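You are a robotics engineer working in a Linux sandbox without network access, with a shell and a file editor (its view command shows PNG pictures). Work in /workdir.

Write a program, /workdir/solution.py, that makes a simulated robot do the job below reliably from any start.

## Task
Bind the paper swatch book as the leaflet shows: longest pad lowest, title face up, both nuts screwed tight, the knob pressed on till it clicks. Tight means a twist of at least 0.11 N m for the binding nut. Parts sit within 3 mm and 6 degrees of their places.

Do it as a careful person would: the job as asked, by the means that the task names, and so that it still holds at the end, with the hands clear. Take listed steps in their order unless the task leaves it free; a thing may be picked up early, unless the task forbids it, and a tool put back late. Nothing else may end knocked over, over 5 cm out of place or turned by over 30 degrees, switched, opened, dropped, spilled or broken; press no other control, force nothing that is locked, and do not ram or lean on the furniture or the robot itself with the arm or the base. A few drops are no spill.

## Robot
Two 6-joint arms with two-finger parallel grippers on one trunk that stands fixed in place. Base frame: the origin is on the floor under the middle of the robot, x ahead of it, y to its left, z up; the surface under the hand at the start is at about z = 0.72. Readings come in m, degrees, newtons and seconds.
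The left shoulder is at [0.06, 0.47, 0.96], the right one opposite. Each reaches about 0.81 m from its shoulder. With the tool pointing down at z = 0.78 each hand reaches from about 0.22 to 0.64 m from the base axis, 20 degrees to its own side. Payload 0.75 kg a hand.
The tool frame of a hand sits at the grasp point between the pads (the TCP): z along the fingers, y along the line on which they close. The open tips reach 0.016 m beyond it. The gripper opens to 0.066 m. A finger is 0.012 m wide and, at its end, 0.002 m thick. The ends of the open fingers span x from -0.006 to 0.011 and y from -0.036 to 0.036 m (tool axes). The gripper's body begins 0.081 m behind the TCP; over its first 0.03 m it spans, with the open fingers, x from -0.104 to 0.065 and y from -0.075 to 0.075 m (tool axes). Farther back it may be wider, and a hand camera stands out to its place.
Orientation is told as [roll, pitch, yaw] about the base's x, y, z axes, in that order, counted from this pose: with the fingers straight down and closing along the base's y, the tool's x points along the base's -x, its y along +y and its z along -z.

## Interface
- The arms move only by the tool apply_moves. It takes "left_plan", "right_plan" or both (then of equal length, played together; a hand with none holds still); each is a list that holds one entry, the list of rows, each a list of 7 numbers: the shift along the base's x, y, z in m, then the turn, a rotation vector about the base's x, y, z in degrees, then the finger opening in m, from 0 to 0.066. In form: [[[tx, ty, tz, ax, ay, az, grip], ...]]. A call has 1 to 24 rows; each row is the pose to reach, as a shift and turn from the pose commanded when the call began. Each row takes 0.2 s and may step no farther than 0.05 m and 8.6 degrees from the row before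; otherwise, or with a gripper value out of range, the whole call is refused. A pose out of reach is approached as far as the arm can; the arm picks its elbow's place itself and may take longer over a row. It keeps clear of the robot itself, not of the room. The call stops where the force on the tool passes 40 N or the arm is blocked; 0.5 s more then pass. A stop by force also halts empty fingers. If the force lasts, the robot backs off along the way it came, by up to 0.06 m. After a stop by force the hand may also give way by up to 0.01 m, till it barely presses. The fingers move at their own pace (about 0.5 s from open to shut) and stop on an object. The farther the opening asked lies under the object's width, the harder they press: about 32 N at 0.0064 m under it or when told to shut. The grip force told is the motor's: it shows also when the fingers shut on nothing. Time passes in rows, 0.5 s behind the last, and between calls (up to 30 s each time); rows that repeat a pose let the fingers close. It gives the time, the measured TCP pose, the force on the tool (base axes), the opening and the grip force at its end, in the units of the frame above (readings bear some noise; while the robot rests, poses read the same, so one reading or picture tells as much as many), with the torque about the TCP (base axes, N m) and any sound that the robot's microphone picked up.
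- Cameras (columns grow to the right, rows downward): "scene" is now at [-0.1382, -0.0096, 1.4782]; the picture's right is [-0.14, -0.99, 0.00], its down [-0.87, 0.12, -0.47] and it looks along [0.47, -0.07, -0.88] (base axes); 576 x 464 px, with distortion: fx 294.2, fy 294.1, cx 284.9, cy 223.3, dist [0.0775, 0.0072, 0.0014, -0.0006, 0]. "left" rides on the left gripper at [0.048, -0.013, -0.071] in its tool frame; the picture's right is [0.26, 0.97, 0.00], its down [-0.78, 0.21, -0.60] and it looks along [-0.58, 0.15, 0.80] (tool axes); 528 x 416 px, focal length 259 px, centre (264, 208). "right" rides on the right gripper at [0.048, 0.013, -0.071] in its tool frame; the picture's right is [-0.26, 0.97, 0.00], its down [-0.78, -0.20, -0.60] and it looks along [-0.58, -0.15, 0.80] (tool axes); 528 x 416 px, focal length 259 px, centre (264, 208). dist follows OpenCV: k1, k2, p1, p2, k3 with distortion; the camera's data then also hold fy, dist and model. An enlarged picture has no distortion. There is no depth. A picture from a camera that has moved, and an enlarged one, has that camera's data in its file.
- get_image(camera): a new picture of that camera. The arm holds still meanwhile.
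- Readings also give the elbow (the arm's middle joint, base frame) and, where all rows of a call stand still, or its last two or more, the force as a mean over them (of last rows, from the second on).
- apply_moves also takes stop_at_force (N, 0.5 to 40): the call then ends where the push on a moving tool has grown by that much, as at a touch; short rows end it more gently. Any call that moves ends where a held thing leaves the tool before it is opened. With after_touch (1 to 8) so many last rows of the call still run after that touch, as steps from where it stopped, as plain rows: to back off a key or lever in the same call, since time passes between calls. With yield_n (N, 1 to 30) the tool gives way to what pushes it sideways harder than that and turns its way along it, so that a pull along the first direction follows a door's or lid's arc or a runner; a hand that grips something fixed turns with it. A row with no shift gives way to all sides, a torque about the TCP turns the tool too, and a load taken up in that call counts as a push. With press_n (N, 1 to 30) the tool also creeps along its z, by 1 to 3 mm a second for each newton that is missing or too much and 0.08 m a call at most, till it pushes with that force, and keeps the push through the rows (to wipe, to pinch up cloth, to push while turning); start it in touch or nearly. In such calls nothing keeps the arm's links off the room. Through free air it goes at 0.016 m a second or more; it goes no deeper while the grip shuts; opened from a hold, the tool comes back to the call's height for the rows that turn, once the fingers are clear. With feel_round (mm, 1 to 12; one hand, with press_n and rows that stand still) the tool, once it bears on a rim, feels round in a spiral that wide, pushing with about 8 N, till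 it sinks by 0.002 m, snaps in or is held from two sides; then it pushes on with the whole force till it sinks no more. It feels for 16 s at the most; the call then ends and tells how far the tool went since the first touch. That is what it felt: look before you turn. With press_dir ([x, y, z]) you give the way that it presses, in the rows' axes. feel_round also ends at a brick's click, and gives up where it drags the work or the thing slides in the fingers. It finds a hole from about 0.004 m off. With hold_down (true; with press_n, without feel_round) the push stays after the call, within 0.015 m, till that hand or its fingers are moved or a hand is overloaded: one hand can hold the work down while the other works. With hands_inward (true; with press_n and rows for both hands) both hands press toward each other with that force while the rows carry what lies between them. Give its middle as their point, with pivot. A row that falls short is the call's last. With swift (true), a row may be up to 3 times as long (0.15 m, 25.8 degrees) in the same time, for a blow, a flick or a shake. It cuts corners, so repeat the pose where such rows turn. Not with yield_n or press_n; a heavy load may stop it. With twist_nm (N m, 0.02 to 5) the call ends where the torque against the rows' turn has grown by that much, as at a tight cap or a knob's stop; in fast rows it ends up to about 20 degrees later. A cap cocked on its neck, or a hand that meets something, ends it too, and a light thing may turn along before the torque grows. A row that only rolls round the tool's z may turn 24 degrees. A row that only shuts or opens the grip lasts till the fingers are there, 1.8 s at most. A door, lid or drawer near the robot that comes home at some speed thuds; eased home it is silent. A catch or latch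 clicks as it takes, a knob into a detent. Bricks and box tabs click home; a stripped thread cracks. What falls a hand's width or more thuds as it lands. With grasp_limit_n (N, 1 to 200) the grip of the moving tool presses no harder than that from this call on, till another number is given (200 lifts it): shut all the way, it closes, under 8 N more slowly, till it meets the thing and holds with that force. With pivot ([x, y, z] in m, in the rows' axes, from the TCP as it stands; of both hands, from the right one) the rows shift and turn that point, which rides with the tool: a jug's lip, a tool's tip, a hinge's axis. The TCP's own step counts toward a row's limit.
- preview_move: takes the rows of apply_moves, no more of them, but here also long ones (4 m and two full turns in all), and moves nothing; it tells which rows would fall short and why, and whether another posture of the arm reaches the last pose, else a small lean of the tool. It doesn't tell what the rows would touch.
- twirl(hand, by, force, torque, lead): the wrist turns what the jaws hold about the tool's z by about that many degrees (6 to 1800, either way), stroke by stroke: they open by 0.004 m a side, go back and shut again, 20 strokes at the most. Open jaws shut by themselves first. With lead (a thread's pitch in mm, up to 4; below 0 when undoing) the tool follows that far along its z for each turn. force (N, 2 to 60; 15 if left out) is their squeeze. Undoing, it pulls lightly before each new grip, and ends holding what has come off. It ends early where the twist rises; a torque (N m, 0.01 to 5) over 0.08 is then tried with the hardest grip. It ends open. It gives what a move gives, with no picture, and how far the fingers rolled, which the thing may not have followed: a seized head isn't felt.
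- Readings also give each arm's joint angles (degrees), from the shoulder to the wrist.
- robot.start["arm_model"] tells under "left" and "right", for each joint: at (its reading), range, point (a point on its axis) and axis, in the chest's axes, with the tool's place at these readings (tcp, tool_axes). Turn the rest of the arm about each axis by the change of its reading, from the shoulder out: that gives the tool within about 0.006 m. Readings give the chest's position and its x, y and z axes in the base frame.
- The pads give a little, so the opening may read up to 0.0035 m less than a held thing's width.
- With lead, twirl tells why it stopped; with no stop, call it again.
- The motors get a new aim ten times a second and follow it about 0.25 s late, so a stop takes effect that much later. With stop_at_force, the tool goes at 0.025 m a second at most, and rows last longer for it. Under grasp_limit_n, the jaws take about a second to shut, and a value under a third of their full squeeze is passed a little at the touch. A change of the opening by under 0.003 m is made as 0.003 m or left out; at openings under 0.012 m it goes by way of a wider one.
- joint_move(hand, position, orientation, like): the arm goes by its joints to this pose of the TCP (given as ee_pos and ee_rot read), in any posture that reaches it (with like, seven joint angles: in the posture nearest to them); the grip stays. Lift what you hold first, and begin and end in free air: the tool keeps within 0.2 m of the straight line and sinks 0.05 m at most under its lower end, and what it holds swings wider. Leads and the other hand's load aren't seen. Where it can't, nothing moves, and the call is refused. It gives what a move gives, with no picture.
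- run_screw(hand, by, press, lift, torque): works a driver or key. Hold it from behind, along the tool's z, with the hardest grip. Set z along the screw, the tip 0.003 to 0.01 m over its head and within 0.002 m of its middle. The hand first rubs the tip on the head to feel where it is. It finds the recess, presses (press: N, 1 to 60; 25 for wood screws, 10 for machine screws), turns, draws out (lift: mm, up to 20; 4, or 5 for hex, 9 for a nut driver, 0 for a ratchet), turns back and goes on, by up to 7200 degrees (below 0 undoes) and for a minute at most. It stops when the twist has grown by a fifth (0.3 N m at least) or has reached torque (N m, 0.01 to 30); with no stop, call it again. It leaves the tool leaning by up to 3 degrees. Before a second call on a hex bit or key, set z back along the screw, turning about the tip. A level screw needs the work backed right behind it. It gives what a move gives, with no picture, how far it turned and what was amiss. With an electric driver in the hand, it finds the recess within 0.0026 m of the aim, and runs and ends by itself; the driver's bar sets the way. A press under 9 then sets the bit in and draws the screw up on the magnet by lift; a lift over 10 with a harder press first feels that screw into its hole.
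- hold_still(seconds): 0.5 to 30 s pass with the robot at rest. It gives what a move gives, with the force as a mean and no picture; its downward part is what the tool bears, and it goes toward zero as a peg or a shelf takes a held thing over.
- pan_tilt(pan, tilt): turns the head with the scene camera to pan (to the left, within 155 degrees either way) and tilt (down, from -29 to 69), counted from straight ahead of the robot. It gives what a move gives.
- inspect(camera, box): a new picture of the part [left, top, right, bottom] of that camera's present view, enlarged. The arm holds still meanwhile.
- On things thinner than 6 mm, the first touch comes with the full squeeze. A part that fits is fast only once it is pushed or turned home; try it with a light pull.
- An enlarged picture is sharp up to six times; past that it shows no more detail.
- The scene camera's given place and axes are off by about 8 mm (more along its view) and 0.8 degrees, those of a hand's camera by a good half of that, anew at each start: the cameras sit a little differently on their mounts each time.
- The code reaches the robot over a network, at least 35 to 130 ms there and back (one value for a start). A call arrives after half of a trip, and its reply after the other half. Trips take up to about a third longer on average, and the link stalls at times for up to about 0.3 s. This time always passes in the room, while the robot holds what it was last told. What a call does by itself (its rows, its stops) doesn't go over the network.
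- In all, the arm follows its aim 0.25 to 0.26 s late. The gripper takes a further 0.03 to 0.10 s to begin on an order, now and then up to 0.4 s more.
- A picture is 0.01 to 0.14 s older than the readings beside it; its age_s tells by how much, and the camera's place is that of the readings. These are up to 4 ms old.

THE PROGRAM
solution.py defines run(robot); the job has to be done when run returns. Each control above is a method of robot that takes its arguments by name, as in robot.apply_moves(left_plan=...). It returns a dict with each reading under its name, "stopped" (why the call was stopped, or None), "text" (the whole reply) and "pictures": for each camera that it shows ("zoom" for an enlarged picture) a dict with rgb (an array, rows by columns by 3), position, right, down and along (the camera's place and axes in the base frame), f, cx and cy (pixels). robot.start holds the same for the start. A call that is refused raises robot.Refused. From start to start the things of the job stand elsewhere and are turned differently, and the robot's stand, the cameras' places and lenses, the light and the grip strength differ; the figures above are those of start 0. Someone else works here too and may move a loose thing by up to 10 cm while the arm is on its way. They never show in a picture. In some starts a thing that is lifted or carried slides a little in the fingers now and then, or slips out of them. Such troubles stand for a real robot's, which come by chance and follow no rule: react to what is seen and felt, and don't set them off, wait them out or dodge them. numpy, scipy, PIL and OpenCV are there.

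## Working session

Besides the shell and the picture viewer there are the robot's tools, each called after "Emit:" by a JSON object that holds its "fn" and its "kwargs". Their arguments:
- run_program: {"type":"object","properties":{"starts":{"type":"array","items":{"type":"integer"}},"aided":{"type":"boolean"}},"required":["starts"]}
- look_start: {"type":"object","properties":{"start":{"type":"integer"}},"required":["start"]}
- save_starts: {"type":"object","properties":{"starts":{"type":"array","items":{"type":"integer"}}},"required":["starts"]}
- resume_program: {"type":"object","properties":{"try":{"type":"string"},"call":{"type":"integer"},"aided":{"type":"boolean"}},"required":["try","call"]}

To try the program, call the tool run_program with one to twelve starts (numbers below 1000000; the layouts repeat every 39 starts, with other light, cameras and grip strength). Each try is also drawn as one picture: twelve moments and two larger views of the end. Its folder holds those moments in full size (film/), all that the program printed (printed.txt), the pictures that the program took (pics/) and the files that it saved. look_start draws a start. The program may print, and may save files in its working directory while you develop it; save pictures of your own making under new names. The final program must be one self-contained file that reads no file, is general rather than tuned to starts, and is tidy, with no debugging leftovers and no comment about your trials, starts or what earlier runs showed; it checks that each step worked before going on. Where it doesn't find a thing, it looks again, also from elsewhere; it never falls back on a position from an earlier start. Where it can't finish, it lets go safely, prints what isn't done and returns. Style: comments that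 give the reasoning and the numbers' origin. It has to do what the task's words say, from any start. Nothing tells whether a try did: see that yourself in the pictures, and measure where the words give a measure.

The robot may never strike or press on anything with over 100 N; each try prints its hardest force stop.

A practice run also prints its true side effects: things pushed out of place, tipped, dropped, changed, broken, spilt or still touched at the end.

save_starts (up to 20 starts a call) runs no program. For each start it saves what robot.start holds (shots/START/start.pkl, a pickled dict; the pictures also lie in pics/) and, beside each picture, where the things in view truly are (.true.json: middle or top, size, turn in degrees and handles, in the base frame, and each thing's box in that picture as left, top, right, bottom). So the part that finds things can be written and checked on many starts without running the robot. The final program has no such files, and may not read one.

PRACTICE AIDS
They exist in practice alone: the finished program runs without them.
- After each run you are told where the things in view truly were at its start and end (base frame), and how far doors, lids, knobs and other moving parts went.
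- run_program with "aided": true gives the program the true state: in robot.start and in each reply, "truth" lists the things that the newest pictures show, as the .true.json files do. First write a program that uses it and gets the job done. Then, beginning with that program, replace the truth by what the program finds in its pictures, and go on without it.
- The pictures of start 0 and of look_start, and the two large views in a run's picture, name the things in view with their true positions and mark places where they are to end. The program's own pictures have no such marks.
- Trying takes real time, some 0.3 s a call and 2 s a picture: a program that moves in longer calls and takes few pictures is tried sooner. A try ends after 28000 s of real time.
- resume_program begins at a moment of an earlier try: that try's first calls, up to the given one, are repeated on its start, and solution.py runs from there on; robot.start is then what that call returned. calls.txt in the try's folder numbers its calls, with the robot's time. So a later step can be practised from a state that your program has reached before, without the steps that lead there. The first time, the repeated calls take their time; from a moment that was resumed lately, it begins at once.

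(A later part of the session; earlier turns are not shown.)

```bash
cd /workdir; cat src/d_survey.py src/e_kit.py
```

```text
# ------------------------------------------------------------------- calibrating, finding things

# What the task tells of the errors: degrees at the wrist, and 0.5 degrees in the camera's mount.
CALIBRATION_DOUBT = DEG * np.array([1, 0.8, 0.8, 2.5, 2.5, 2.5, 0.4, 0.4, 0.4])


def seat_camera(arm, views):
    """Find the camera's place on the hand from the fingers, which alone stay sharp in the views' mean."""
    mean = cv2.resize(np.uint8(np.mean([view.rgb for view in views], axis=(0, 3))), None, fx=3, fy=3)
    light = cv2.threshold(mean, 0, 1, cv2.THRESH_OTSU)[1]
    distance = cv2.distanceTransform(light, cv2.DIST_L2, 0) - cv2.distanceTransform(1 - light, cv2.DIST_L2, 0)
    half = views[0].opening / 2
    edge = [(x * TIP_HALF, half, 0) for x in np.linspace(-0.7, 0.7, 8)]
    for d in np.linspace(2 * MM, 14 * MM, 8):
        edge += [(TIP_HALF + 0.21 * d, half + 0.2 * MM + 0.39 * d, -d), (-TIP_HALF - 0.19 * d, half, -d)]
    points = TIPS + np.vstack([edge, np.multiply(edge, (1, -1, 1))])

    def residuals(shift):
        pixels = views[0].pixels(arm.seat.shifted(shift * MM).inv()(points))
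        return map_coordinates(distance, (3 * pixels - 0.5).T[::-1], order=1) / 3

    fits = [least_squares(residuals, start, loss="soft_l1") for start in itertools.product((-3.0, 3.0), repeat=3)]
    arm.seat = arm.seat.shifted(min(fits, key=lambda f: f.cost).x * MM)


def on_plane(view, pixels, z):
    camera = view.camera
    rays = np.c_[(pixels - view.centre) / view.f, np.ones(len(pixels))] @ camera.R.T
    return camera.p + rays * ((z - camera.p[2]) / rays[:, 2:])


def calibrate(arms, views):
    """Fit both arms' calibration so that all views agree on the sheets' holes; gives the board's height."""
    level = TABLE_Z + BOARD_THICK + RISER_TOP + SHEETS[0][2]
    doubt = np.r_[CALIBRATION_DOUBT, CALIBRATION_DOUBT, 5 * MM]

    def apply(x):
        arms[0].calibration, arms[1].calibration = x[:9].copy(), x[9:18].copy()
        return np.vstack([on_plane(view, pixels, level + x[18]) for view, pixels in sights]).reshape(-1, 2, 3)[..., :2]

    def residuals(x):
        holes = apply(x)
        apart = np.linalg.norm(holes[:, 0] - holes[:, 1], axis=1) - 2 * HOLE_Y
        scatter = holes - np.tensordot(same / same.sum(1, keepdims=True), holes, 1)
        return np.r_[scatter.ravel(), apart, 0.3 * MM * x / doubt] / MM

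    x = np.zeros(19)
    for radii in ((40 * MM, 20 * MM), (8 * MM, 3 * MM)):
        sights = [(view, view.project(np.array(sorted(pair, key=lambda hole: hole[1] + 0.3 * hole[0]))))
                  for view in views for pair in Plan([view], level + x[18]).hole_pairs(0.5)]
        if len(sights) < 20:
            raise Lost("too few sheets are in view to calibrate the cameras by")
        for radius in radii:
            middles = apply(x).mean(1)
            same = np.linalg.norm(middles[:, None] - middles, axis=2) < radius
            x = least_squares(residuals, x, loss="soft_l1", f_scale=radius / MM / 15, x_scale=doubt, max_nfev=20).x
        apply(x)
    return TABLE_Z + BOARD_THICK + x[18]



def refine_calibration(arms, views, sheets):
    """Fit the calibration, the sheets' places and their common height to all of their edges."""
    doubt = np.r_[CALIBRATION_DOUBT, CALIBRATION_DOUBT, np.ones(1 + 3 * len(sheets))]
    for search in MM * np.array([4, 3, 2, 2, 1.5, 1, 1, 0.7, 0.5, 0.5]):
        H = np.diag(1 / doubt ** 2)
        b = -H @ np.r_[arms[0].calibration, arms[1].calibration, np.zeros(len(doubt) - 18)]
        for view in views:
            own, camera, motions = 9 * arms.index(view.arm), view.camera, view.camera_slopes()
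            for i, sheet in enumerate(sheets):
                edges = view.edges(sheet.pose, sheet.outline, search)
                if len(edges[0]) < 10 or unit(camera.p - sheet.pose.p)[2] < 0.6:
                    continue
                miss, weight, slope = edge_terms(view, sheet.pose, *edges, search)
                world, J = sheet.pose(edges[0]), np.zeros((len(miss), len(doubt)))
                J[:, own:own + 9] = -np.c_[slope, np.cross(world - camera.p, slope)] @ motions
                J[:, 18] = slope[:, 2]
                J[:, 19 + 3 * i:22 + 3 * i] = np.c_[slope[:, :2], np.cross(world - sheet.pose.p, slope)[:, 2]]
                weight /= 20                     # neighbouring points of an edge err alike
                H, b = H + J.T * weight @ J, b - J.T * weight @ miss
        step = np.linalg.solve(H, b)
        for arm, change in zip(arms, step[:18].reshape(2, 9)):
            arm.calibration = arm.calibration + change
        for sheet, (x, y, yaw) in zip(sheets, step[19:].reshape(-1, 3)):
            sheet.pose = flat(*sheet.pose.p + (x, y, step[18]), sheet.pose.yaw + yaw)


# ------------------------------------------------------------------------------------- the kit

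class Part:
    """A loose part: a sheet if it has a length, else a round one."""

    def __init__(self, name, outline, height, length=0.0, radius=0.0):
        self.name, self.outline, self.height, self.length, self.radius = name, outline, height, length, radius
        self.width = WIDTH if length else 2 * radius
        self.pose, self.set_on, self.screwed, self.fitted = None, False, 0.0, False
        self.middle = np.array([HEAD - length / 2 if length else 0, 0, 0])
        self.half = np.array([length, WIDTH if length else 0]) / 2
        reach = self.half + radius
        self.underside = self.middle + grid(np.linspace(-reach[0], reach[0], 3 + int(length / 0.012)),
                                            np.linspace(-reach[1], reach[1], 6 if length else 3), [0])
        self.corners = self.middle + grid((-reach[0], reach[0]), (-reach[1], reach[1]), (0, height))

    def solid(self, pose):
        return pose @ Pose(self.middle + self.height * UP), *self.half, self.radius

    def riser(self):
        """The block that a sheet starts on; the short strip's lies crosswise."""
        half = (0.3 * self.length, RISER_HALF) if self.length > WIDTH else (RISER_HALF, 9 * MM)
        return self.pose @ Pose(self.middle), *half, 0

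    def face_up(self, view, pose):
        """Only the cover's faces differ. Its gold letters are three times as red as the black round them."""
        pixels = view.project(pose(grid(*(np.arange(*span, MM) for span in TITLE), [self.height])))
        if self.name != "front cover" or view.clear(pixels).mean() < 0.8:
            return True
        black, gold = np.percentile(view.sample(view.rgb, pixels)[view.clear(pixels), 0], (20, 90))
        return gold > 1.6 * black

    def looks_right(self, view, pose):
        """Most of an outline can lie on something else. A sheet must end where its length says, a nut
        has a dark bore, and the knob is plain red-brown."""
        if self.length:
            share, in_view = support([view], pose, lambda eye: slab(eye, HEAD - self.length, HEAD, WIDTH / 2, self.height, 0)[2])
            return (share > 0.5 or in_view < 0.3) and self.face_up(view, pose)
        rim, centre = (view.colour(pose(circle(0, 0, self.height, r)[0])) for r in (5.5 * MM, MM))
        bore = rim.sum() > 1.7 * centre.sum()
        return bore if self.outline is nut_outline else not bore and rim[0] > 1.08 * rim[1] > 1.08 * rim[2]


class Terrain:
    """The height of all that stands on the table, from solids (top's pose, half sizes, rounding)."""

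    def __init__(self, solids):
        self.tops = np.array([solid[0].p for solid in solids])
        self.turns = np.exp(-1j * np.array([solid[0].yaw for solid in solids]))
        self.sizes = np.array([solid[1:] for solid in solids])

    def height(self, points, margin=0.0):
        """The highest top within `margin` of each point, seen from above."""
        local = ((points[..., None, :2] - self.tops[:, :2]) @ (1, 1j)) * self.turns
        gap = np.hypot(np.maximum(np.abs(local.real) - self.sizes[:, 0], 0),
                       np.maximum(np.abs(local.imag) - self.sizes[:, 1], 0)) - self.sizes[:, 2]
        return np.max(np.where(gap <= margin, self.tops[:, 2], 0), axis=-1)

    def room(self, points, margin):
        """How far the points could sink before one of them touches; below 0 they must rise."""
        return np.min(points[..., 2] - self.height(points, margin), axis=-1)


class Kit:
    """Where everything lies, as last seen."""

    def __init__(self):
        self.sheets = [Part(name, sheet_outline(length, thick), thick, length) for name, length, thick in SHEETS]
        self.nuts = [Part(name + " nut", nut_outline, NUT[-1, 1], radius=NUT[0, 0]) for name in ("first", "second")]
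        self.knob = Part("knob", knob_outline, KNOB_HEAD[-1, 1], radius=KNOB_HEAD[:, 0].max())
        self.cover, self.strip = self.sheets[-2:]
        self.parts = self.sheets + self.nuts + [self.knob]
        self.jig = self.book = None          # the back cover is loose in its jig
        self.risers = []

    def terrain(self, without=None, loose=True):
        jig, book = self.jig, self.book
        return Terrain(
            [(jig.raised(-BOARD_THICK), 2, 2, 0), (jig @ Pose((BOARD_X, 0, 0)), *BOARD_HALF, 0),
             (jig @ Pose((JIG_X, 0, JIG_TOP)), *JIG_HALF, 0), (book @ Pose((PIN_X, 0, PIN_TOP)), 0, 0, PIN_R),
             (book @ Pose((JIG_X, 0, BACK_TOP)), BACK_LENGTH / 2, WIDTH / 2, 0), (Pose((0, 0, STAND_Z)), STAND_X, 1, 0)]
            + [(book @ Pose((0, y, POST_TOP)), 0, 0, POST_R) for y in (-HOLE_Y, HOLE_Y)] + self.risers
            + [part.solid(book @ self.seat(part) if part.fitted else part.pose) for part in self.parts
               if part.fitted or (loose and part.pose and part is not without)])

    def seat(self, part):
        """Where the part is to end, in the book's frame."""
        if part is self.knob:
            return Pose((PIN_X, 0, BACK_TOP))
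        below = self.sheets[:self.sheets.index(part)] if part.length else self.sheets
        # The hand comes from the right, so the left nut goes first and is not in its way.
        y = 0 if part.length else HOLE_Y if part is self.nuts[0] else -HOLE_Y
        return Pose((0, y, BACK_TOP + sum(sheet.height for sheet in below)))

    def find_sheets(self, views, board):
        """The first sight of the sheets, on their risers. Each pair of holes can belong to only one of them."""
        plan = Plan(views, board + RISER_TOP + self.sheets[0].height)
        pairs = plan.hole_pairs(0.25)
        found = [[plan.sheet_at(pair, sheet.length) for pair in pairs] for sheet in self.sheets]
        for i, j in zip(*linear_sum_assignment([[score for score, _ in row] for row in found], maximize=True)):
            score, pose = found[i][j]
            self.sheets[i].pose = pose.raised(-self.sheets[0].height) if score > 0.6 else None
        return [sheet for sheet in self.sheets if sheet.pose]

    def find_book(self, views):
        """The jig is in line with the sheets on the kit's board; the posts tell which end is which."""
        sheets = [sheet for sheet in self.sheets if sheet.pose]
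        board, yaw = sheets[0].pose.p[2] - RISER_TOP, np.median([sheet.pose.yaw for sheet in sheets])
        self.risers = [sheet.riser() for sheet in sheets]
        plan = Plan(views, board + JIG_TOP)
        points, ways = back_outline(np.array([JIG_X, 0, 1]))
        found = []
        for middle in plan.peaks(plan.match((points - (JIG_X, 0, 0)) @ rot_z(-yaw), ways @ rot_z(-yaw)), 0.2)[:3]:
            for turn in (0, np.pi):
                pose = flat(*middle[:2], board, yaw + turn) @ Pose((-JIG_X, 0, 0))
                pose = fit(views, pose, back_outline, doubt_of(4 * MM, 0, 2 * DEG))
                found.append((support(views, pose, back_outline)[0] + support(views, pose, posts_outline(POST_TOP))[0], pose))
        score, pose = max(found, key=first, default=(0, None))
        if score < 0.7:
            raise Lost("the back cover is not seen")
        self.jig = self.book = pose

    def find_round(self, part, views, area=WORKSPACE):
        """Look for a nut or the knob, standing on whatever there is in this area."""
        terrain, found = self.terrain(), []
        heights = terrain.height(grid(*(np.arange(*span, 10 * MM) for span in area.T), [0]))
        for ground in terrain.tops[:2, 2] if area is WORKSPACE else np.unique(np.round(heights / (3 * MM))) * 3 * MM:
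            for top in Plan(views, ground + NUT[-1, 1], area).rings(part.radius, 0.25)[:8]:
                pose = Pose((*top[:2], terrain.height(top)))
                if abs(pose.p[2] - ground) < 3.5 * MM and not self.taken(pose):
                    found.append(self.judge(part, pose, views, doubt_of(4 * MM, 0.5 * MM)))
        score, pose = max(found, key=first, default=(0, None))
        part.pose = pose if score > 0.65 else None

    def find_sheet(self, sheet, views, area):
        """Look for a sheet however it may have fallen: flat, aslant on something, or leaning on the posts."""
        plan, terrain, found = Plan(views, TABLE_Z, area, 33), self.terrain(), []
        threaded = [self.book([(0, HOLE_Y, z), (0, -HOLE_Y, z)]) for z in np.arange(self.seat(sheet).p[2], POST_TOP, 2 * MM)]
        tops = sorted((plan.sheet_at(pair, sheet.length) for pair in plan.hole_pairs(0.2) + threaded), key=first, reverse=True)
        for top in [top for _, top in tops if not self.taken(top)][:4]:
            score, pose = self.judge(sheet, top @ Pose(-sheet.height * UP), views, doubt_of(3 * MM, 3 * MM, 3 * DEG, 4 * DEG))
            # Nothing sinks into what it lies on. On the stack, the edges of other sheets can make it look so.
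            if np.percentile(pose(sheet.underside)[:, 2] - terrain.height(pose(sheet.underside)), 10) > -3 * MM:
                found.append((score, pose))
            level = flat(*pose.p[:2], terrain.height(pose(sheet.middle)), pose.yaw)
            if np.percentile(terrain.height(level(sheet.underside)), 90) < level.p[2] + 2 * MM:
                score, level = self.judge(sheet, level, views, doubt_of(3 * MM, 0.3 * MM, 3 * DEG))
                found.append((score + 0.05, level))          # of near equals, lying flat is the likelier
        score, pose = max(found, key=first, default=(0, None))
        sheet.pose = pose if score > 0.6 else None

    def taken(self, pose):
        return any(part.pose and not part.fitted and np.linalg.norm((part.pose.p - pose.p)[:2]) < 8 * MM for part in self.parts)

    def is_on(self, part):
        """Whether the part is where only the posts or the pin can have let it come. A sheet must also be down."""
        off, marks = (self.book @ self.seat(part)).inv() @ part.pose, np.array([(0, 0, 0), part.middle])
        # Hanging from the posts' shoulder would tilt the cover by 4 degrees, and each pad by 7 or more.
        return (np.linalg.norm((off(marks) - marks)[:, :3 if part.length else 2], axis=1).max() < 7 * MM
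                and off.tilt < (2.4 if part is self.cover else 5) * DEG)

    @staticmethod
    def judge(part, pose, views, doubt):
        """The part's outline fitted to its best views from this pose on, and its support there."""
        views = [view for view in views if unit(view.camera.p - pose.p)[2] > 0.55 and support([view], pose, part.outline)[1] > 0.6]
        views = sorted(views, key=lambda view: np.linalg.norm(view.camera.p - pose.p))[:4]
        if not views:
            return 0, pose
        pose = fit(views, pose, part.outline, doubt)
        each = [(view, fit([view], pose, part.outline, np.minimum(doubt, doubt_of(MM, 0, DEG)), MM)) for view in views]
        return np.median([support([view], own, part.outline)[0] * part.looks_right(view, own)
                          for view, own in each]), pose
```

```bash
cd /workdir; cat src/f_plan.py src/z_dev.py; cat dev/drop.py
```

```text
# ------------------------------------------------------------------------------------ planning

# The underside of the gripper's body in the tool's frame, from side views: rail, camera and rear block.
BODY = MM * np.array([(x, y, z) for half, side_view in (
    (75, [(-22, -70), (-11, -70), (0, -70), (11, -70), (22, -70), (22, -85), (22, -100)]),
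    (22, [(42, -64), (52, -64), (62, -64), (65, -76), (65, -88), (65, -100), (65, -111)]),
    (22, [(x, -85) for x in range(-34, -105, -10)] + [(-111, -95), (-118, -104)]))
    for x, z in side_view for y in np.linspace(-half, half, 1 + half // 5)])
HOVER = 30 * MM                          # over a grip: clear of the highest loose part
OVERLAP = 2.5 * MM                       # of the fingertips beyond a sheet's underside, where there is room
STRETCHED = 0.568                        # shoulder to wrist: beyond this, the joints' friction spoils small moves
LEANS = [lean * DEG for lean in (0, 10, 15, 20, 25, 30, 35, 40, -10)]
FAR_LEANS = [lean * DEG for lean in (37.5, -30, -35, -40, -45)]     # camera low: it sees badly, but reaches farthest

# `pose` is the part's, turned to suit if it is round; `hold` is the tool in the part's frame.
Grip = namedtuple("Grip", "cost arm pose hold opening")


def finger_cloud(opening):
    return np.vstack([finger_points(opening, side, MM * np.array([0, 4, 8, 13, 20, 30, 45, 60])) for side in (-1, 1)])


def hold_of(x, heading, lean, lowest, middle):
    """The tool with its lowest corner at height `lowest`, and the fingers' middle over x at height `middle`."""
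    z = lowest + TIP_HALF * abs(np.sin(lean))
    return hand_pose((x + np.cos(heading) * (middle - z) * np.tan(lean), 0, z), heading, lean)


def lowest_of(tool):
    return tool(finger_points(0, 1, [0]))[:, 2].min()


class Planner:
    """Chooses how a part is held, and where it is laid down on the way if one grip won't do."""

    def __init__(self, kit, arms, part):
        self.kit, self.arms, self.part, self.terrain = kit, arms, part, kit.terrain(without=part)
        self.turns = [0, np.pi] if part is kit.strip else [0] if part.length else np.arange(-180, 180, 7.5) * DEG
        # Wide open leaves most room for error; less has to do beside a neighbour.
        self.openings = (OPEN, WIDTH + 8 * MM) if part.length else (part.width + 14 * MM, part.width + 7 * MM)
        self.clouds = {opening: finger_cloud(opening) for opening in (*self.openings, part.width)}
        # The leaflet leans back behind the kit, so the gripper's body goes little farther than the parts.
        self.farthest = max(kit.jig((0.17, 0, 0))[0], part.pose.p[0] + 15 * MM)

    def holds(self, final):
        """Holds with their costs. Threading wants a hold by the holes, ferrying one at the middle."""
        part = self.part
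        if not part.length:
            # The knob's head is pinched close to the fingertips: higher up they squeeze it out. Beside
            # the board's edge only a high hold has room, but that is too shaky for threading.
            heights = MM * np.array([(6.5, 13.3), (9, 13.3)] if part is self.kit.knob else [(3.5, 9), (6.5, 10.5), (9, 11.5)])
            return [(min((lean / DEG - 21) ** 2 / 400, 3) + 1.5 * i, hold_of(0, 0, lean, *height))
                    for lean in (LEANS if final else LEANS + FAR_LEANS) for i, height in enumerate(heights[:1] if final else heights)]
        best = max(-5 * MM, part.middle[0]) if final else part.middle[0]
        places = [x for x in best + MM * np.array([0, -15] if final else [0, 22, -22, 44, -44])
                  if abs(x - part.middle[0]) < part.length / 2 - 10 * MM]
        # A sheet that lies flat leaves the fingertips only its thickness to hold on to. The cover's seat is
        # just under the posts' shoulder, so there the fingertips must not keep it as high.
        overlap = MM if final and part is self.kit.cover else OVERLAP
        return [((lean / DEG - 17) ** 2 / 400 + abs(x - best) / (15 * MM if final else 60 * MM)
                 + (final and heading > 0) + 2.5 * (lowest == 0), hold_of(x, heading, lean, lowest, part.height / 2))
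                for x in places for heading in (0, np.pi) for lean in LEANS for lowest in (-overlap, 0)]

    def strain(self, arm, tool, opening):
        """The cost of having the tool here; infinite if it has no room."""
        body, slope = tool(BODY), abs(tool.R[2, 1])
        beyond = max(0, body[:, 0].max() - self.farthest) / (15 * MM)
        # Beside a sheet that lies aslant, the lower finger meets the ground early and follows it as it shuts.
        fingers = np.vstack([tool.raised(slope * (2 * MM + (each - self.part.width) / 2))(self.clouds[each])
                             for each in (opening, self.part.width)])
        if self.terrain.room(fingers, 1.5 * MM) < -2 * MM or self.terrain.room(body, 5 * MM) < 3 * MM or beyond > 2:
            return np.inf
        tight = (sum(cost for margin, cost in ((3.5 * MM, 12), (8 * MM, 1)) if self.terrain.room(fingers, margin) < -0.6 * MM)
                 + 3 * (self.terrain.room(body, 12 * MM) < 10 * MM) + 2 * self.stacked(tool, opening))
        wrist = np.linalg.norm(arm.chain.wrist(tool))
        stretch = (max(0, wrist - 0.54) / 0.04) ** 2 + (max(0, wrist - STRETCHED) / 0.007) ** 2
        return stretch + beyond ** 2 + tight + 0.5 * (opening != self.openings[0]) + (arm.joints_for(tool)[4] < 20 * DEG)

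    def stacked(self, tool, opening):
        """Whether the sheet lies in line on another one, which the open fingers pass and would pinch too."""
        between = self.terrain.room(tool(self.clouds[self.part.width]), 2 * MM)
        return bool(self.part.length) and between < 0.5 * MM and between < self.terrain.room(tool(self.clouds[opening]), 0) - MM

    def grip(self, arm, pose, hold):
        """The best way for this arm to hold the part like this at this pose."""
        best = Grip(np.inf, arm, pose, hold, OPEN)
        for turned in (pose @ Pose(R=rot_z(turn)) for turn in self.turns):
            tool = turned @ hold
            if arm.reaches(tool) and arm.reaches(tool.raised(HOVER)):
                best = min(best, *(Grip(self.strain(arm, tool, opening), arm, turned, hold, opening)
                                   for opening in self.openings), key=first)
        return best

    def legs(self, pose, final):
        """The grips that work at this pose, each with its whole cost, cheapest first."""
        legs = [(cost, self.grip(arm, pose, hold)) for cost, hold in self.holds(final) for arm in self.arms]
        return sorted([(cost + grip.cost, grip) for cost, grip in legs if grip.cost < np.inf], key=first)

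    def best_leg(self, legs, pose, bound=np.inf):
        """Of these the cheapest that also works at `pose`: its cost, the grip there and its own."""
        best = (bound, None, None)
        for cost, own in legs:
            if cost >= best[0]:
                break
            grip = self.grip(own.arm, pose, own.hold)
            best = min(best, (cost + grip.cost, grip, own), key=first)
        return best

    def spots(self):
        """Poses in which the part lies safely on the board, a riser or the book; the more central ones first."""
        part, fixed, found = self.part, self.kit.terrain(loose=False), []
        step = 10 * MM if part.length else 24 * MM
        middles = self.kit.jig((BOARD_X, 0, 0) + grid(*(np.arange(-half, half, step) for half in BOARD_HALF), [0]))
        middles[:, 2] = fixed.height(middles)
        bearing = fixed.height(middles[:, None] + circle(0, 0, 0, 14 * MM, 8)[0]).min(1) > middles[:, 2] - MM
        highest = self.kit.jig.p[2] + (POST_TOP if part.length else MM)
        middles = middles[bearing & (middles[:, 2] > self.kit.jig.p[2] - MM) & (middles[:, 2] < highest)]
        for yaw in self.kit.jig.yaw + np.arange(-135, 181, 45) * DEG if part.length else [0]:
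            free = self.terrain.room(middles[:, None] + (part.underside - part.middle) @ rot_z(-yaw), 9 * MM) > -MM
            found += [flat(*middle, yaw) @ Pose(-part.middle) for middle in middles[free]]
        return sorted(found, key=lambda spot: abs(spot(part.middle)[1]))

    def plan(self):
        """The grip to take the part with, the grip that it is let go in, and whether that is at its seat."""
        part, seat = self.part, self.kit.book @ self.kit.seat(self.part)
        lasts = self.legs(seat.raised(OVERLAP + MM), True)
        cost, take, give = self.best_leg(lasts, part.pose)
        # A second grip is one more chance to go wrong: only a very awkward direct way is worse.
        if cost > 5:
            _, ferry, spot = self.relay(self.legs(part.pose, False), lasts, cost - 3)
            if ferry:
                return ferry, spot, False
        if not take:
            raise Impasse("no way found to bring the %s to its place" % part.name)
        return take, give, True

    def aside(self, arm):
        """A grip in which the arm can lay down what it holds, as near by as may be."""
        best = (np.inf, None)
        for way, spot in sorted(((np.linalg.norm(spot.p - arm.tool.p) / 0.1, spot) for spot in self.spots()), key=first):
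            if way < best[0]:
                grip = self.grip(arm, spot.raised(OVERLAP), arm.held.inv())
                best = min(best, (way + grip.cost, grip), key=first)
        if not best[1]:
            raise Trouble("no free spot to lay the %s on" % self.part.name)
        return best[1]._replace(pose=best[1].pose.raised(-OVERLAP))

    def strokes(self):
        """The arm, the hold, and the first and last turn about the post for the best stroke on a nut.

        A far post is reached only by a leaning tool, and then the whole wrist has to swing round
        it. With the camera toward the shoulder, the last joint stays in the middle of its range.
        """
        seat, found = self.kit.book @ self.kit.seat(self.part), []
        for arm, lean in itertools.product(self.arms, LEANS):
            hold = hold_of(0, 0, -lean, 4 * MM, 9 * MM)
            middle = np.arctan2(*(arm.chain.shoulder - seat.p)[1::-1]) - seat.yaw

            def free(turn):
                tool = seat @ Pose(R=rot_z(turn)) @ hold
                return (arm.reaches(tool) and arm.reaches(tool.raised(HOVER)) and np.linalg.norm(arm.chain.wrist(tool)) < STRETCHED
                        and self.terrain.room(tool(self.clouds[self.openings[1]]), 1.5 * MM) > 2 * MM)

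            for usable, turns in itertools.groupby(middle + np.linspace(82.5, -82.5, 23) * DEG, free):
                if usable:
                    turns = list(turns)
                    found.append((turns[0] - turns[-1] - abs(lean), arm, hold, turns[0], turns[-1]))
        if not found:
            raise Impasse("no way found to turn the %s" % self.part.name)
        return max(found, key=first)[1:]

    def relay(self, firsts, lasts, bound):
        """The best spot that one of the `firsts` can lay the part on, and one of the `lasts` take it from."""
        best = (bound, None, None)
        for spot in self.spots() if firsts else []:
            turned = abs(np.angle(np.exp(1j * (spot.yaw - self.kit.jig.yaw)))) / 3 * bool(self.part.length)
            onward, again, _ = self.best_leg(lasts, spot, best[0] - turned - firsts[0][0])
            if again:
                # It is let go from just above, so that the fingertips stay off the ground.
                cost, give, take = self.best_leg(firsts, spot.raised(OVERLAP), best[0] - turned - onward)
                if give:
                    best = (cost + onward + turned, take, give._replace(pose=give.pose.raised(-OVERLAP)))
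        return best


import pickle, traceback, os, time, copy
np.set_printoptions(precision=1, suppress=True, linewidth=220)
NOTES = open('notes.txt', 'w'); _print = print
def print(*a, file=None, **k):
    if file is None: _print(*a, **k); a = ('>>', LOG.n if 'LOG' in globals() else '') + a
    _print(*a, file=NOTES, flush=True)
class Logger:
    def __init__(s, robot, start=None):
        s.r = robot; s.start = start or robot.start; s.Refused = robot.Refused; s.log = [dict(fn='start', reply=s.start)]; s.truth = {}; s.base = 0; s.notes = []
    def __getattr__(s, fn):
        def call(**k):
            try: r = HOOK(s.r, fn, k) if 'HOOK' in globals() else getattr(s.r, fn)(**k)
            except s.Refused as e:
                s.log.append(dict(fn=fn, k=k, reply={}, refused=str(e))); raise
            s.log.append(dict(fn=fn, k=k, reply=r))
            if r.get('stopped'): print(s.n, 'STOPPED', r['stopped'][8:70], file=NOTES if 'torque grew' in r['stopped'] else None)
            if r.get('heard'): print(s.n, 'HEARD', r['heard'])
            return r
        return call
    @property
    def n(s): return s.base + len(s.log) - 1
    def save(s):
        for e in s.log:
            r = e['reply'] = dict(e['reply'])
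            r['pictures'] = {n: dict(p, rgb=cv2.imencode('.jpg', p['rgb'][..., ::-1], [1, 97])[1]) for n, p in r.get('pictures', {}).items() if n != 'scene'}
        s.log[0]['jpg'] = True; s.log[0]['notes'] = s.notes; s.log[0]['base'] = s.base
        pickle.dump(s.log, open('log.pkl', 'wb'))
def fmt(x):
    if isinstance(x, Pose): return '[%.1f %.1f %.1f|%.1f %.1f %.1f]' % (*x.p / MM, *(rotvec(x.R) / DEG))
    if isinstance(x, Part): return x.name[:6]
    if isinstance(x, Grip):
        return '%s(%.0f,%.0f,%.0f y%.0f|x%.0f h%.0f l%.0f lo%.1f o%.0f c%.1f)' % (x.arm.name[0], *x.pose.p * 1e3, x.pose.yaw / DEG, x.hold(TIPS)[0] * 1e3, x.hold.yaw / DEG, np.arcsin(x.hold.R[2, 0]) / DEG, lowest_of(x.hold) / MM, x.opening * 1e3, x.cost)
    if isinstance(x, (float, np.floating)): return '%.2f' % x if abs(x) > .07 else '%.1fmm' % (x / MM)
    return str(x).replace('  ', ' ')
def note(*a):
    a = list(a)
    for i, x in enumerate(a):
        if isinstance(x, Arm):
            a[i] = 'F%s T%s' % (np.array(x.reading('ft_force')), x.reading('ft_torque')); a[i + 1] = 'miss%s' % ((x.tool(TIPS) - a[i + 1](TIPS)) / MM)
    print(LOG.n, *map(fmt, a), file=NOTES, flush=True)
    if 'LOUD' in globals(): _print(LOG.n, *map(fmt, a))
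    if 'JOB' in globals(): LOG.notes.append((LOG.n, a[0], state(JOB)))
def pk(p): return None if p is None else (p.p, p.R)
def up(p): return None if p is None else Pose(*p)
def state(j):
    k = j.kit
    return copy.deepcopy(dict(arms=[dict(calibration=a.calibration, seat=pk(a.seat), lag=a.lag, command=a.command, opening=a.opening, held=pk(a.held), part=k.parts.index(a.part) if a.part else None) for a in j.arms],
        parts=[(pk(p.pose), p.fitted) for p in k.parts], jig=pk(k.jig), book=pk(k.book), risers=[(pk(r[0]), *r[1:]) for r in k.risers], active=j.arms.index(j.active) if j.active else None))
def restore(j, s):
    k = j.kit
    for a, d in zip(j.arms, s['arms']):
        a.calibration, a.seat, a.lag, a.command, a.opening, a.held = d['calibration'], up(d['seat']), d['lag'], d['command'], d['opening'], up(d['held'])
        a.adrift = False; a.part = None if d['part'] is None else k.parts[d['part']]
    for p, (pose, f) in zip(k.parts, s['parts']): p.pose, p.fitted = up(pose), f
    k.jig, k.book, k.risers = up(s['jig']), up(s['book']), [(up(r[0]), *r[1:]) for r in s['risers']]
    j.active = None if s['active'] is None else j.arms[s['active']]
_init = Job.__init__
def _i2(s, robot):
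    global JOB
    _init(s, robot); JOB = s
Job.__init__ = _i2
_run = run
def run(robot):
    global LOG
    t0 = time.process_time()
    if 'RESUME' in globals():
        global RESUME
        if isinstance(RESUME, list):
            def far(c):
                L = pickle.load(open('/workdir/runs/%s/log.pkl' % c[0], 'rb')); b = L[0]['base']
                im = cv2.imdecode(list(L[c[1] - b]['reply']['pictures'].values())[0]['rgb'], 1)[..., ::-1]
                mine = [p for k, p in robot.start['pictures'].items() if p['rgb'].shape == im.shape]
                return min(np.abs(p['rgb'].astype(int) - im).mean() for p in mine)
            RESUME = min(RESUME, key=far); _print(RESUME)
        L = pickle.load(open('/workdir/runs/%s/log.pkl' % RESUME[0], 'rb')); st = L[0]['reply']
        for p in st['pictures'].values(): p['rgb'] = cv2.imdecode(p['rgb'], 1)[..., ::-1]
        LOG = Logger(robot, st); LOG.base = RESUME[1]; j = Job(LOG); restore(j, [s for n, _, s in L[0]['notes'] if n == RESUME[1]][-1])
        rep = [e['reply'] for e in L[:RESUME[1] - L[0]['base'] + 1] if 'left_ee_pos' in e['reply']][-1]
        for a in j.arms: a.take_readings(rep)
        body = lambda: resumed(j)
    else:
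        LOG = Logger(robot); body = lambda: _run(LOG)
    try: body()
    except Exception: print(traceback.format_exc()[-900:])
    finally: LOG.save(); print('cpu', round(time.process_time() - t0))

# practice only: drops carried parts at random, to try out the recovery
DROPS = dict(rate=1 / 60, done=set(), rows=0, rng=None)
def HOOK(robot, fn, k):
    D = DROPS
    if D['rng'] is None: D['rng'] = np.random.default_rng(int(abs(robot.start['pictures']['left']['rgb'].astype(int).sum())))
    arm = JOB.active if 'JOB' in globals() else None
    if fn != 'apply_moves' or not arm or not arm.part or arm.name + '_plan' not in k:
        if not arm or not arm.part: D['rows'] = 0
        return getattr(robot, fn)(**k)
    rows = k[arm.name + '_plan'][0]
    for i, row in enumerate(rows):
        D['rows'] += 1
        moving = np.linalg.norm(np.subtract(row, rows[i - 1] if i else 0)[:3]) > 3 * MM
        if D['rows'] > 3 and moving and i < 19 and arm.part.name not in D['done'] and D['rng'].random() < D['rate'] * (1 if arm.part.length else 1.5):
            D['done'].add(arm.part.name)
            wide = min(OPEN, arm.part.width + 9 * MM)
            r = robot.apply_moves(**{arm.name + '_plan': [rows[:i + 1] + [row[:6] + [wide]] * 2 + [row[:6] + [0]] * 3]})
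            r = dict(r); r['stopped'] = r['stopped'] or 'stopped on purpose: drop of the ' + arm.part.name
            return r
    return getattr(robot, fn)(**k)
```

```bash
cd /workdir; sed -n 1,250p src/g_job.py
```

```text
# ------------------------------------------------------------------------------------- the job

# Fingertips' x, y, z, heading outward and lean for each hand's survey, on the left. The views overlap
# and differ in height, roll and lean, so that each joint's offset shows in them.
SURVEY = [(0.34, 0.30, 0.90, 180, 0), (0.36, 0.28, 0.88, 80, 0), (0.37, 0.08, 0.91, -5, 18), (0.42, 0.20, 0.82, 0, 10),
          (0.48, 0.10, 0.90, -12, 30), (0.58, 0.20, 0.89, -8, 32), (0.47, 0.24, 0.92, 0, 28), (0.56, 0.36, 0.90, 30, 28),
          (0.45, 0.38, 0.91, 50, 25), (0.33, 0.38, 0.91, 40, 18)]
# Sideways offsets for the successive tries at getting a hole over a post's tip or shoulder.
PECKS = 0.7 * MM * np.array([(0, 0), (0, 0), (-1, 0), (0, 0), (0, -1), (0, 1), (1, 0), (-1, -1), (-1, 1), (1, -1), (1, 1), (0, 0)])
# From where a lost part is looked at, in two rounds.
SIDES = [(0.05, 0), (-0.02, 0.07), (-0.02, -0.07)], [(-0.09, 0), (0.06, -0.08), (0.06, 0.08)]
PARK = (0.27, 0.41, 0.95, 15, 8)


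def on_own_side(arm, x, y, z, heading, lean):
    return hand_pose((x, y * arm.side, z), heading * arm.side * DEG, lean * DEG)


class Job:
    def __init__(self, robot):
        self.robot, self.kit = robot, Kit()
        self.arms = [Arm(robot, name) for name in ("left", "right")]
        self.active, self.doubts = None, []

    # ---- moving about

    def use(self, arm):
        """One hand works at a time; the other waits out of its way and out of its pictures."""
        if self.active not in (None, arm):
            self.travel(self.active, on_own_side(self.active, *PARK))
        self.active = arm

    def travel(self, arm, goal):
        """Rise, move over by the joints' shortest way, and sink: as low as is safe, in case the load falls."""
        terrain = self.kit.terrain(without=arm.part)
        points = np.vstack([finger_cloud(arm.reading("grip_width")), BODY] + ([arm.held(arm.part.underside)] if arm.part else []))
        start, end = arm.q, arm.joints_for(goal)
        n = 1 + int(max(np.linalg.norm(goal.p - arm.tool.p) / (25 * MM), np.abs(end - start).max() / (6 * DEG)))
        tools = [arm.tool_at(start + (end - start) * i / n) for i in range(n + 1)]
        heights = maximum_filter([max(tool.p[2] - terrain.room(tool(points), 14 * MM) + 14 * MM, z)
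                                  for tool, z in zip(tools, np.linspace(arm.tool.p[2], goal.p[2], n + 1))], 5)
        path = [tool.raised(z - tool.p[2]) for tool, z in zip(tools, heights)]
        if arm.adrift:
            arm.straight(path[0])
            arm.go(path[0])
        # The arm trails its rows and would cut the corners, so it pauses at both.
        arm.follow([path[0]] * 2 + path + [path[-1], goal])

    # ---- looking

    def survey(self):
        """Calibrate the arms and find the kit; if that fails, with more views from other places."""
        kit, views = self.kit, []
        for arm in self.arms:
            arm.go(on_own_side(arm, *PARK))
        for shift in (0, 0, 0), (0, -0.04, -0.02), (-0.03, 0.04, 0.02):
            for arm in self.arms:
                for pose in SURVEY:
                    arm.go(on_own_side(arm, *pose).shifted(shift))
                    views.append(arm.look())
                arm.go(on_own_side(arm, *PARK))
                seat_camera(arm, views[-len(SURVEY):])
            with suppress(Lost):
                refine_calibration(self.arms, views, kit.find_sheets(views, calibrate(self.arms, views)))
                kit.find_book(views)
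                for part in kit.nuts + [kit.knob]:
                    kit.find_round(part, views)
                return
        raise Impasse("the kit was not found")

    def look_at(self, point):
        """A view of this point, if a hand can take one; rather by the hand that is at work."""
        arms = sorted(self.arms, key=lambda arm: arm is not self.active)
        for arm, lean, turn, back in itertools.product(arms, (25, 10, 38), (25, -25, 60, -60), (0.04, 0.1)):
            heading = np.arctan2(*(point - arm.chain.shoulder)[1::-1]) + turn * DEG
            tool = hand_pose((*point[:2], TABLE_Z + 0.13) - rot_z(heading) @ (back, 0, 0), heading, lean * DEG)
            if arm.reaches(tool) and tool(BODY)[:, 0].max() < self.kit.jig((0.2, 0, 0))[0]:
                self.use(arm)
                self.travel(arm, tool)
                if arm.opening < OPEN:
                    arm.fingers(OPEN)
                yield arm.look()
                return

    def search(self, part, around):
        """Find a part anew: where it was, from more and more sides, then all over the table."""
        find = self.kit.find_sheet if part.length else self.kit.find_round
        centres = grid((0.32, 0.56), np.arange(-0.54, 0.4, 0.18), [0])
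        if around is not None:
            centres = [around] + sorted(centres, key=lambda centre: np.linalg.norm(centre - around))
        for centre in centres:
            views = []
            for offsets in SIDES if centre is around else SIDES[:1]:
                views += [view for offset in offsets for view in self.look_at(centre + (*offset, 0))]
                find(part, views, centre[:2] + [[-0.16], [0.16]])
                note("search", part, part.pose, len(views))
                if part.pose:
                    part.set_on = self.kit.is_on(part)
                    return
        raise Impasse("the %s was not found" % part.name)

    def confirm(self, arm, part, reach):
        """Measure a lying part from close by; it may have been moved."""
        view = arm.look()
        doubt = doubt_of(reach, 0.7 * MM, 3 * DEG * bool(part.length), 2 * DEG * (part.pose.tilt > DEG))
        starts = [part.pose, scan(view, [part.pose], part.outline, square(2 * reach, 0.5 * MM))]
        share, pose = best_fit([view], starts, part.outline, doubt, reach)
        note("confirm", part, pose, share)
        if share < 0.55:
            raise Lost("the %s is not where it was seen" % part.name)
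        if not part.face_up(view, pose):
            raise Lost("the title of the %s does not show" % part.name)
        part.pose = pose

    def measure_held(self, arm, views):
        """Where the part sits in the fingers. They fix it sideways, but it may slide, and a sheet may swing."""
        part = arm.part
        if part.length:
            doubt, swings = np.array([3 * MM, 0.7 * MM, 1.5 * MM, DEG, 4 * DEG, DEG]), (0, -8, 8, -18, 18)
        else:
            doubt, swings = np.array([3 * MM, 0.7 * MM, 0.1 * MM, 0, 0, 0]), [0]
        starts = [arm.tool @ arm.held @ Pose((slide * MM, 0, 0), rot_y(swing * DEG)) for swing in swings for slide in (0, -5, 5)]
        share, pose = best_fit(views, starts, part.outline, doubt)
        note("held", part, pose, share, (arm.tool @ arm.held).inv() @ pose)
        if share < 0.5:
            raise Trouble("the %s is not seen in the fingers" % part.name)
        arm.held = arm.tool.inv() @ pose

    def measure_book(self, view, part, level=False):
        """Locate the posts or the pin that this part goes on: the back cover shifts in its jig."""
        kit = self.kit
        sides = () if part is kit.knob else (-1,) if part is kit.nuts[1] else (-1, 1)
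        outline = posts_outline(POST_TOP - kit.seat(part).p[2], sides) if sides else pin_outline
        # Only two posts tell the turn and, by their spacing, the distance.
        both = len(sides) == 2 and not level
        poses = [kit.book @ flat(0, 0, z * MM, yaw * DEG) for z, yaw in grid((-1.5, 0, 1.5), (-0.7, 0, 0.7)) if both or z == yaw == 0]
        book = scan(view, poses, outline, square(8 * MM, MM / 3))          # the two arms disagree by up to 5 mm
        book = fit([view], book, outline, doubt_of(MM, MM * both, 0.5 * DEG * both), 0.6 * MM)
        share, in_view = support([view], book, outline)
        note("book", part, book, share, in_view)
        if share < 0.6 or in_view < 0.3:
            raise Trouble("the place for the %s is not seen" % part.name)
        kit.book = book

    # ---- taking and setting down

    def take(self, part, grip):
        arm, part.pose = grip.arm, grip.pose
        self.use(arm)
        arm.fingers(grip.opening)
        self.travel(arm, (part.pose @ grip.hold).raised(HOVER))
        self.confirm(arm, part, 5 * MM)
        arm.settle(part.pose @ grip.hold.raised(part.height + 7 * MM - lowest_of(grip.hold)), 1.3 * MM)
        self.confirm(arm, part, 3 * MM)
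        tool, planner = part.pose @ grip.hold, Planner(self.kit, self.arms, part)
        if part.pose.tilt < 3 * DEG and planner.stacked(tool.raised(-2 * MM), grip.opening):
            self.skim(arm, part, grip)
        else:
            if part.length and planner.terrain.room(tool(finger_cloud(grip.opening)), 0) < MM:
                arm.touch_down(tool)                         # a sheet that lies flat needs all the depth there is
            elif abs(arm.straight(tool)) > 1.2 * MM:
                arm.straight(tool)
            self.confirm(arm, part, 3 * MM)
        # Gently first, so that the part is centred and not squeezed out.
        arm.fingers(0, 8)
        width = arm.fingers(0)
        note("grip", part, width, (arm.tool @ grip.hold.inv()).inv() @ part.pose)
        if abs(width - part.width + MM) > 2 * MM:
            raise Lost("the fingers closed to %.1f mm on the %s" % (width / MM, part.name))
        off = (grip.hold @ arm.tool.inv() @ part.pose).p
        arm.part, arm.held = part, grip.hold.inv() @ Pose((off[0], 0, off[2]))

    def skim(self, arm, part, grip):
        """Set the fingers round a sheet that lies on another, which they must not pinch too.

        Pictures do not tell the height well enough for that, so the fingertips first feel the top face.
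        """
        def tool(depth):
            return (part.pose @ grip.hold).raised(part.height - lowest_of(grip.hold) - depth)

        arm.fingers(WIDTH - 10 * MM)                         # on the face, and yet clear of the posts
        arm.touch_down(tool(0))
        part.pose = part.pose.raised(arm.miss(tool(0))[2])
        note("skim", part, part.pose, arm.reading("ft_force"))
        arm.straight(tool(-7 * MM))
        arm.fingers(grip.opening)
        arm.settle(tool(-2 * MM), 0.9 * MM)
        arm.creep(tool(0.65 * part.height))
        note("skim", arm.miss(tool(0)) / MM)

    def let_go(self, arm, opening):
        """Open the fingers and draw them straight up."""
        arm.release()
        arm.fingers(opening)
        arm.straight(arm.tool.raised(HOVER), True)

    def lay_down(self, arm, grip):
        part = arm.part
        self.travel(arm, grip.pose.raised(20 * MM) @ arm.held.inv())
        with suppress(Trouble):                              # unseen, it still has to be put down
            self.measure_held(arm, [arm.look()])
        tool = grip.pose @ arm.held.inv()
        arm.settle(tool.raised(8 * MM), 1.3 * MM)
        ground = self.kit.terrain(without=part).room(tool(finger_cloud(part.width)), 3 * MM)
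        arm.straight(tool.raised(max(0.5 * MM - ground, 0 if part.length else -MM)))
        self.let_go(arm, grip.opening)
        part.pose = grip.pose

    # ---- fitting

    def thread(self, arm, grip):
        """Bring the held part's holes over their posts or pin, and slide it down as far as it goes by itself."""
        part, kit = arm.part, self.kit
        seat = Pose(kit.seat(part).p, kit.book.R.T @ grip.pose.R)
        top = (PIN_TOP if part is kit.knob else POST_TOP) - seat.p[2]

        def tool_for(height, x=0.0, y=0.0):
            return kit.book @ seat @ Pose((x, y, height)) @ arm.held.inv()

        def height():
            return ((kit.book @ seat).inv() @ arm.tool @ arm.held).p[2]

        def is_in():
            return height() < top - 2.3 * MM

        def place():
            return ((kit.book @ seat).inv() @ arm.tool @ arm.held).p

        def line_up(move):
            # Just short of the posts, one picture shows both: the camera's errors drop out.
            back = (HEAD if part.length else part.radius) + 12 * MM
            move(tool_for(top + 8 * MM, -back))
            close = arm.look((kit.book @ seat)((-back / 2, 0, top)), 3 if part is kit.knob else 2.2)
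            self.measure_held(arm, [close, arm.look()] if part.length > 30 * MM else [close])
            close.hide((arm.tool @ arm.held)(part.corners))
            self.measure_book(close, part, felt)
            arm.straight(tool_for(top + 11 * MM), True)

        def enters(offset):
            """The chamfers catch a hole from 1.4 mm off. A miss shows as the hand staying up."""
            arm.settle(arm.tool_at(arm.joints_for(tool_for(top, *offset)) - arm.nod(4 * MM)), 0.9 * MM)
            note("hover", (place() - top * UP) / MM, arm.miss(arm.tool_at(arm.joints_for(tool_for(top, *offset)) - arm.nod(4 * MM))) / MM)
            arm.dip(height() - top + (5.5 * MM if part.length else 3.5 * MM))
            note("touched", (place() - top * UP) / MM, arm.reading("ft_force"))
            # A straight push helps it over the chamfer. It is taken off again before the hand rises:
            # a nut that dropped into its thread just then would lift the book.
            arm.push((3, 5, 0), is_in)
            return is_in()
```

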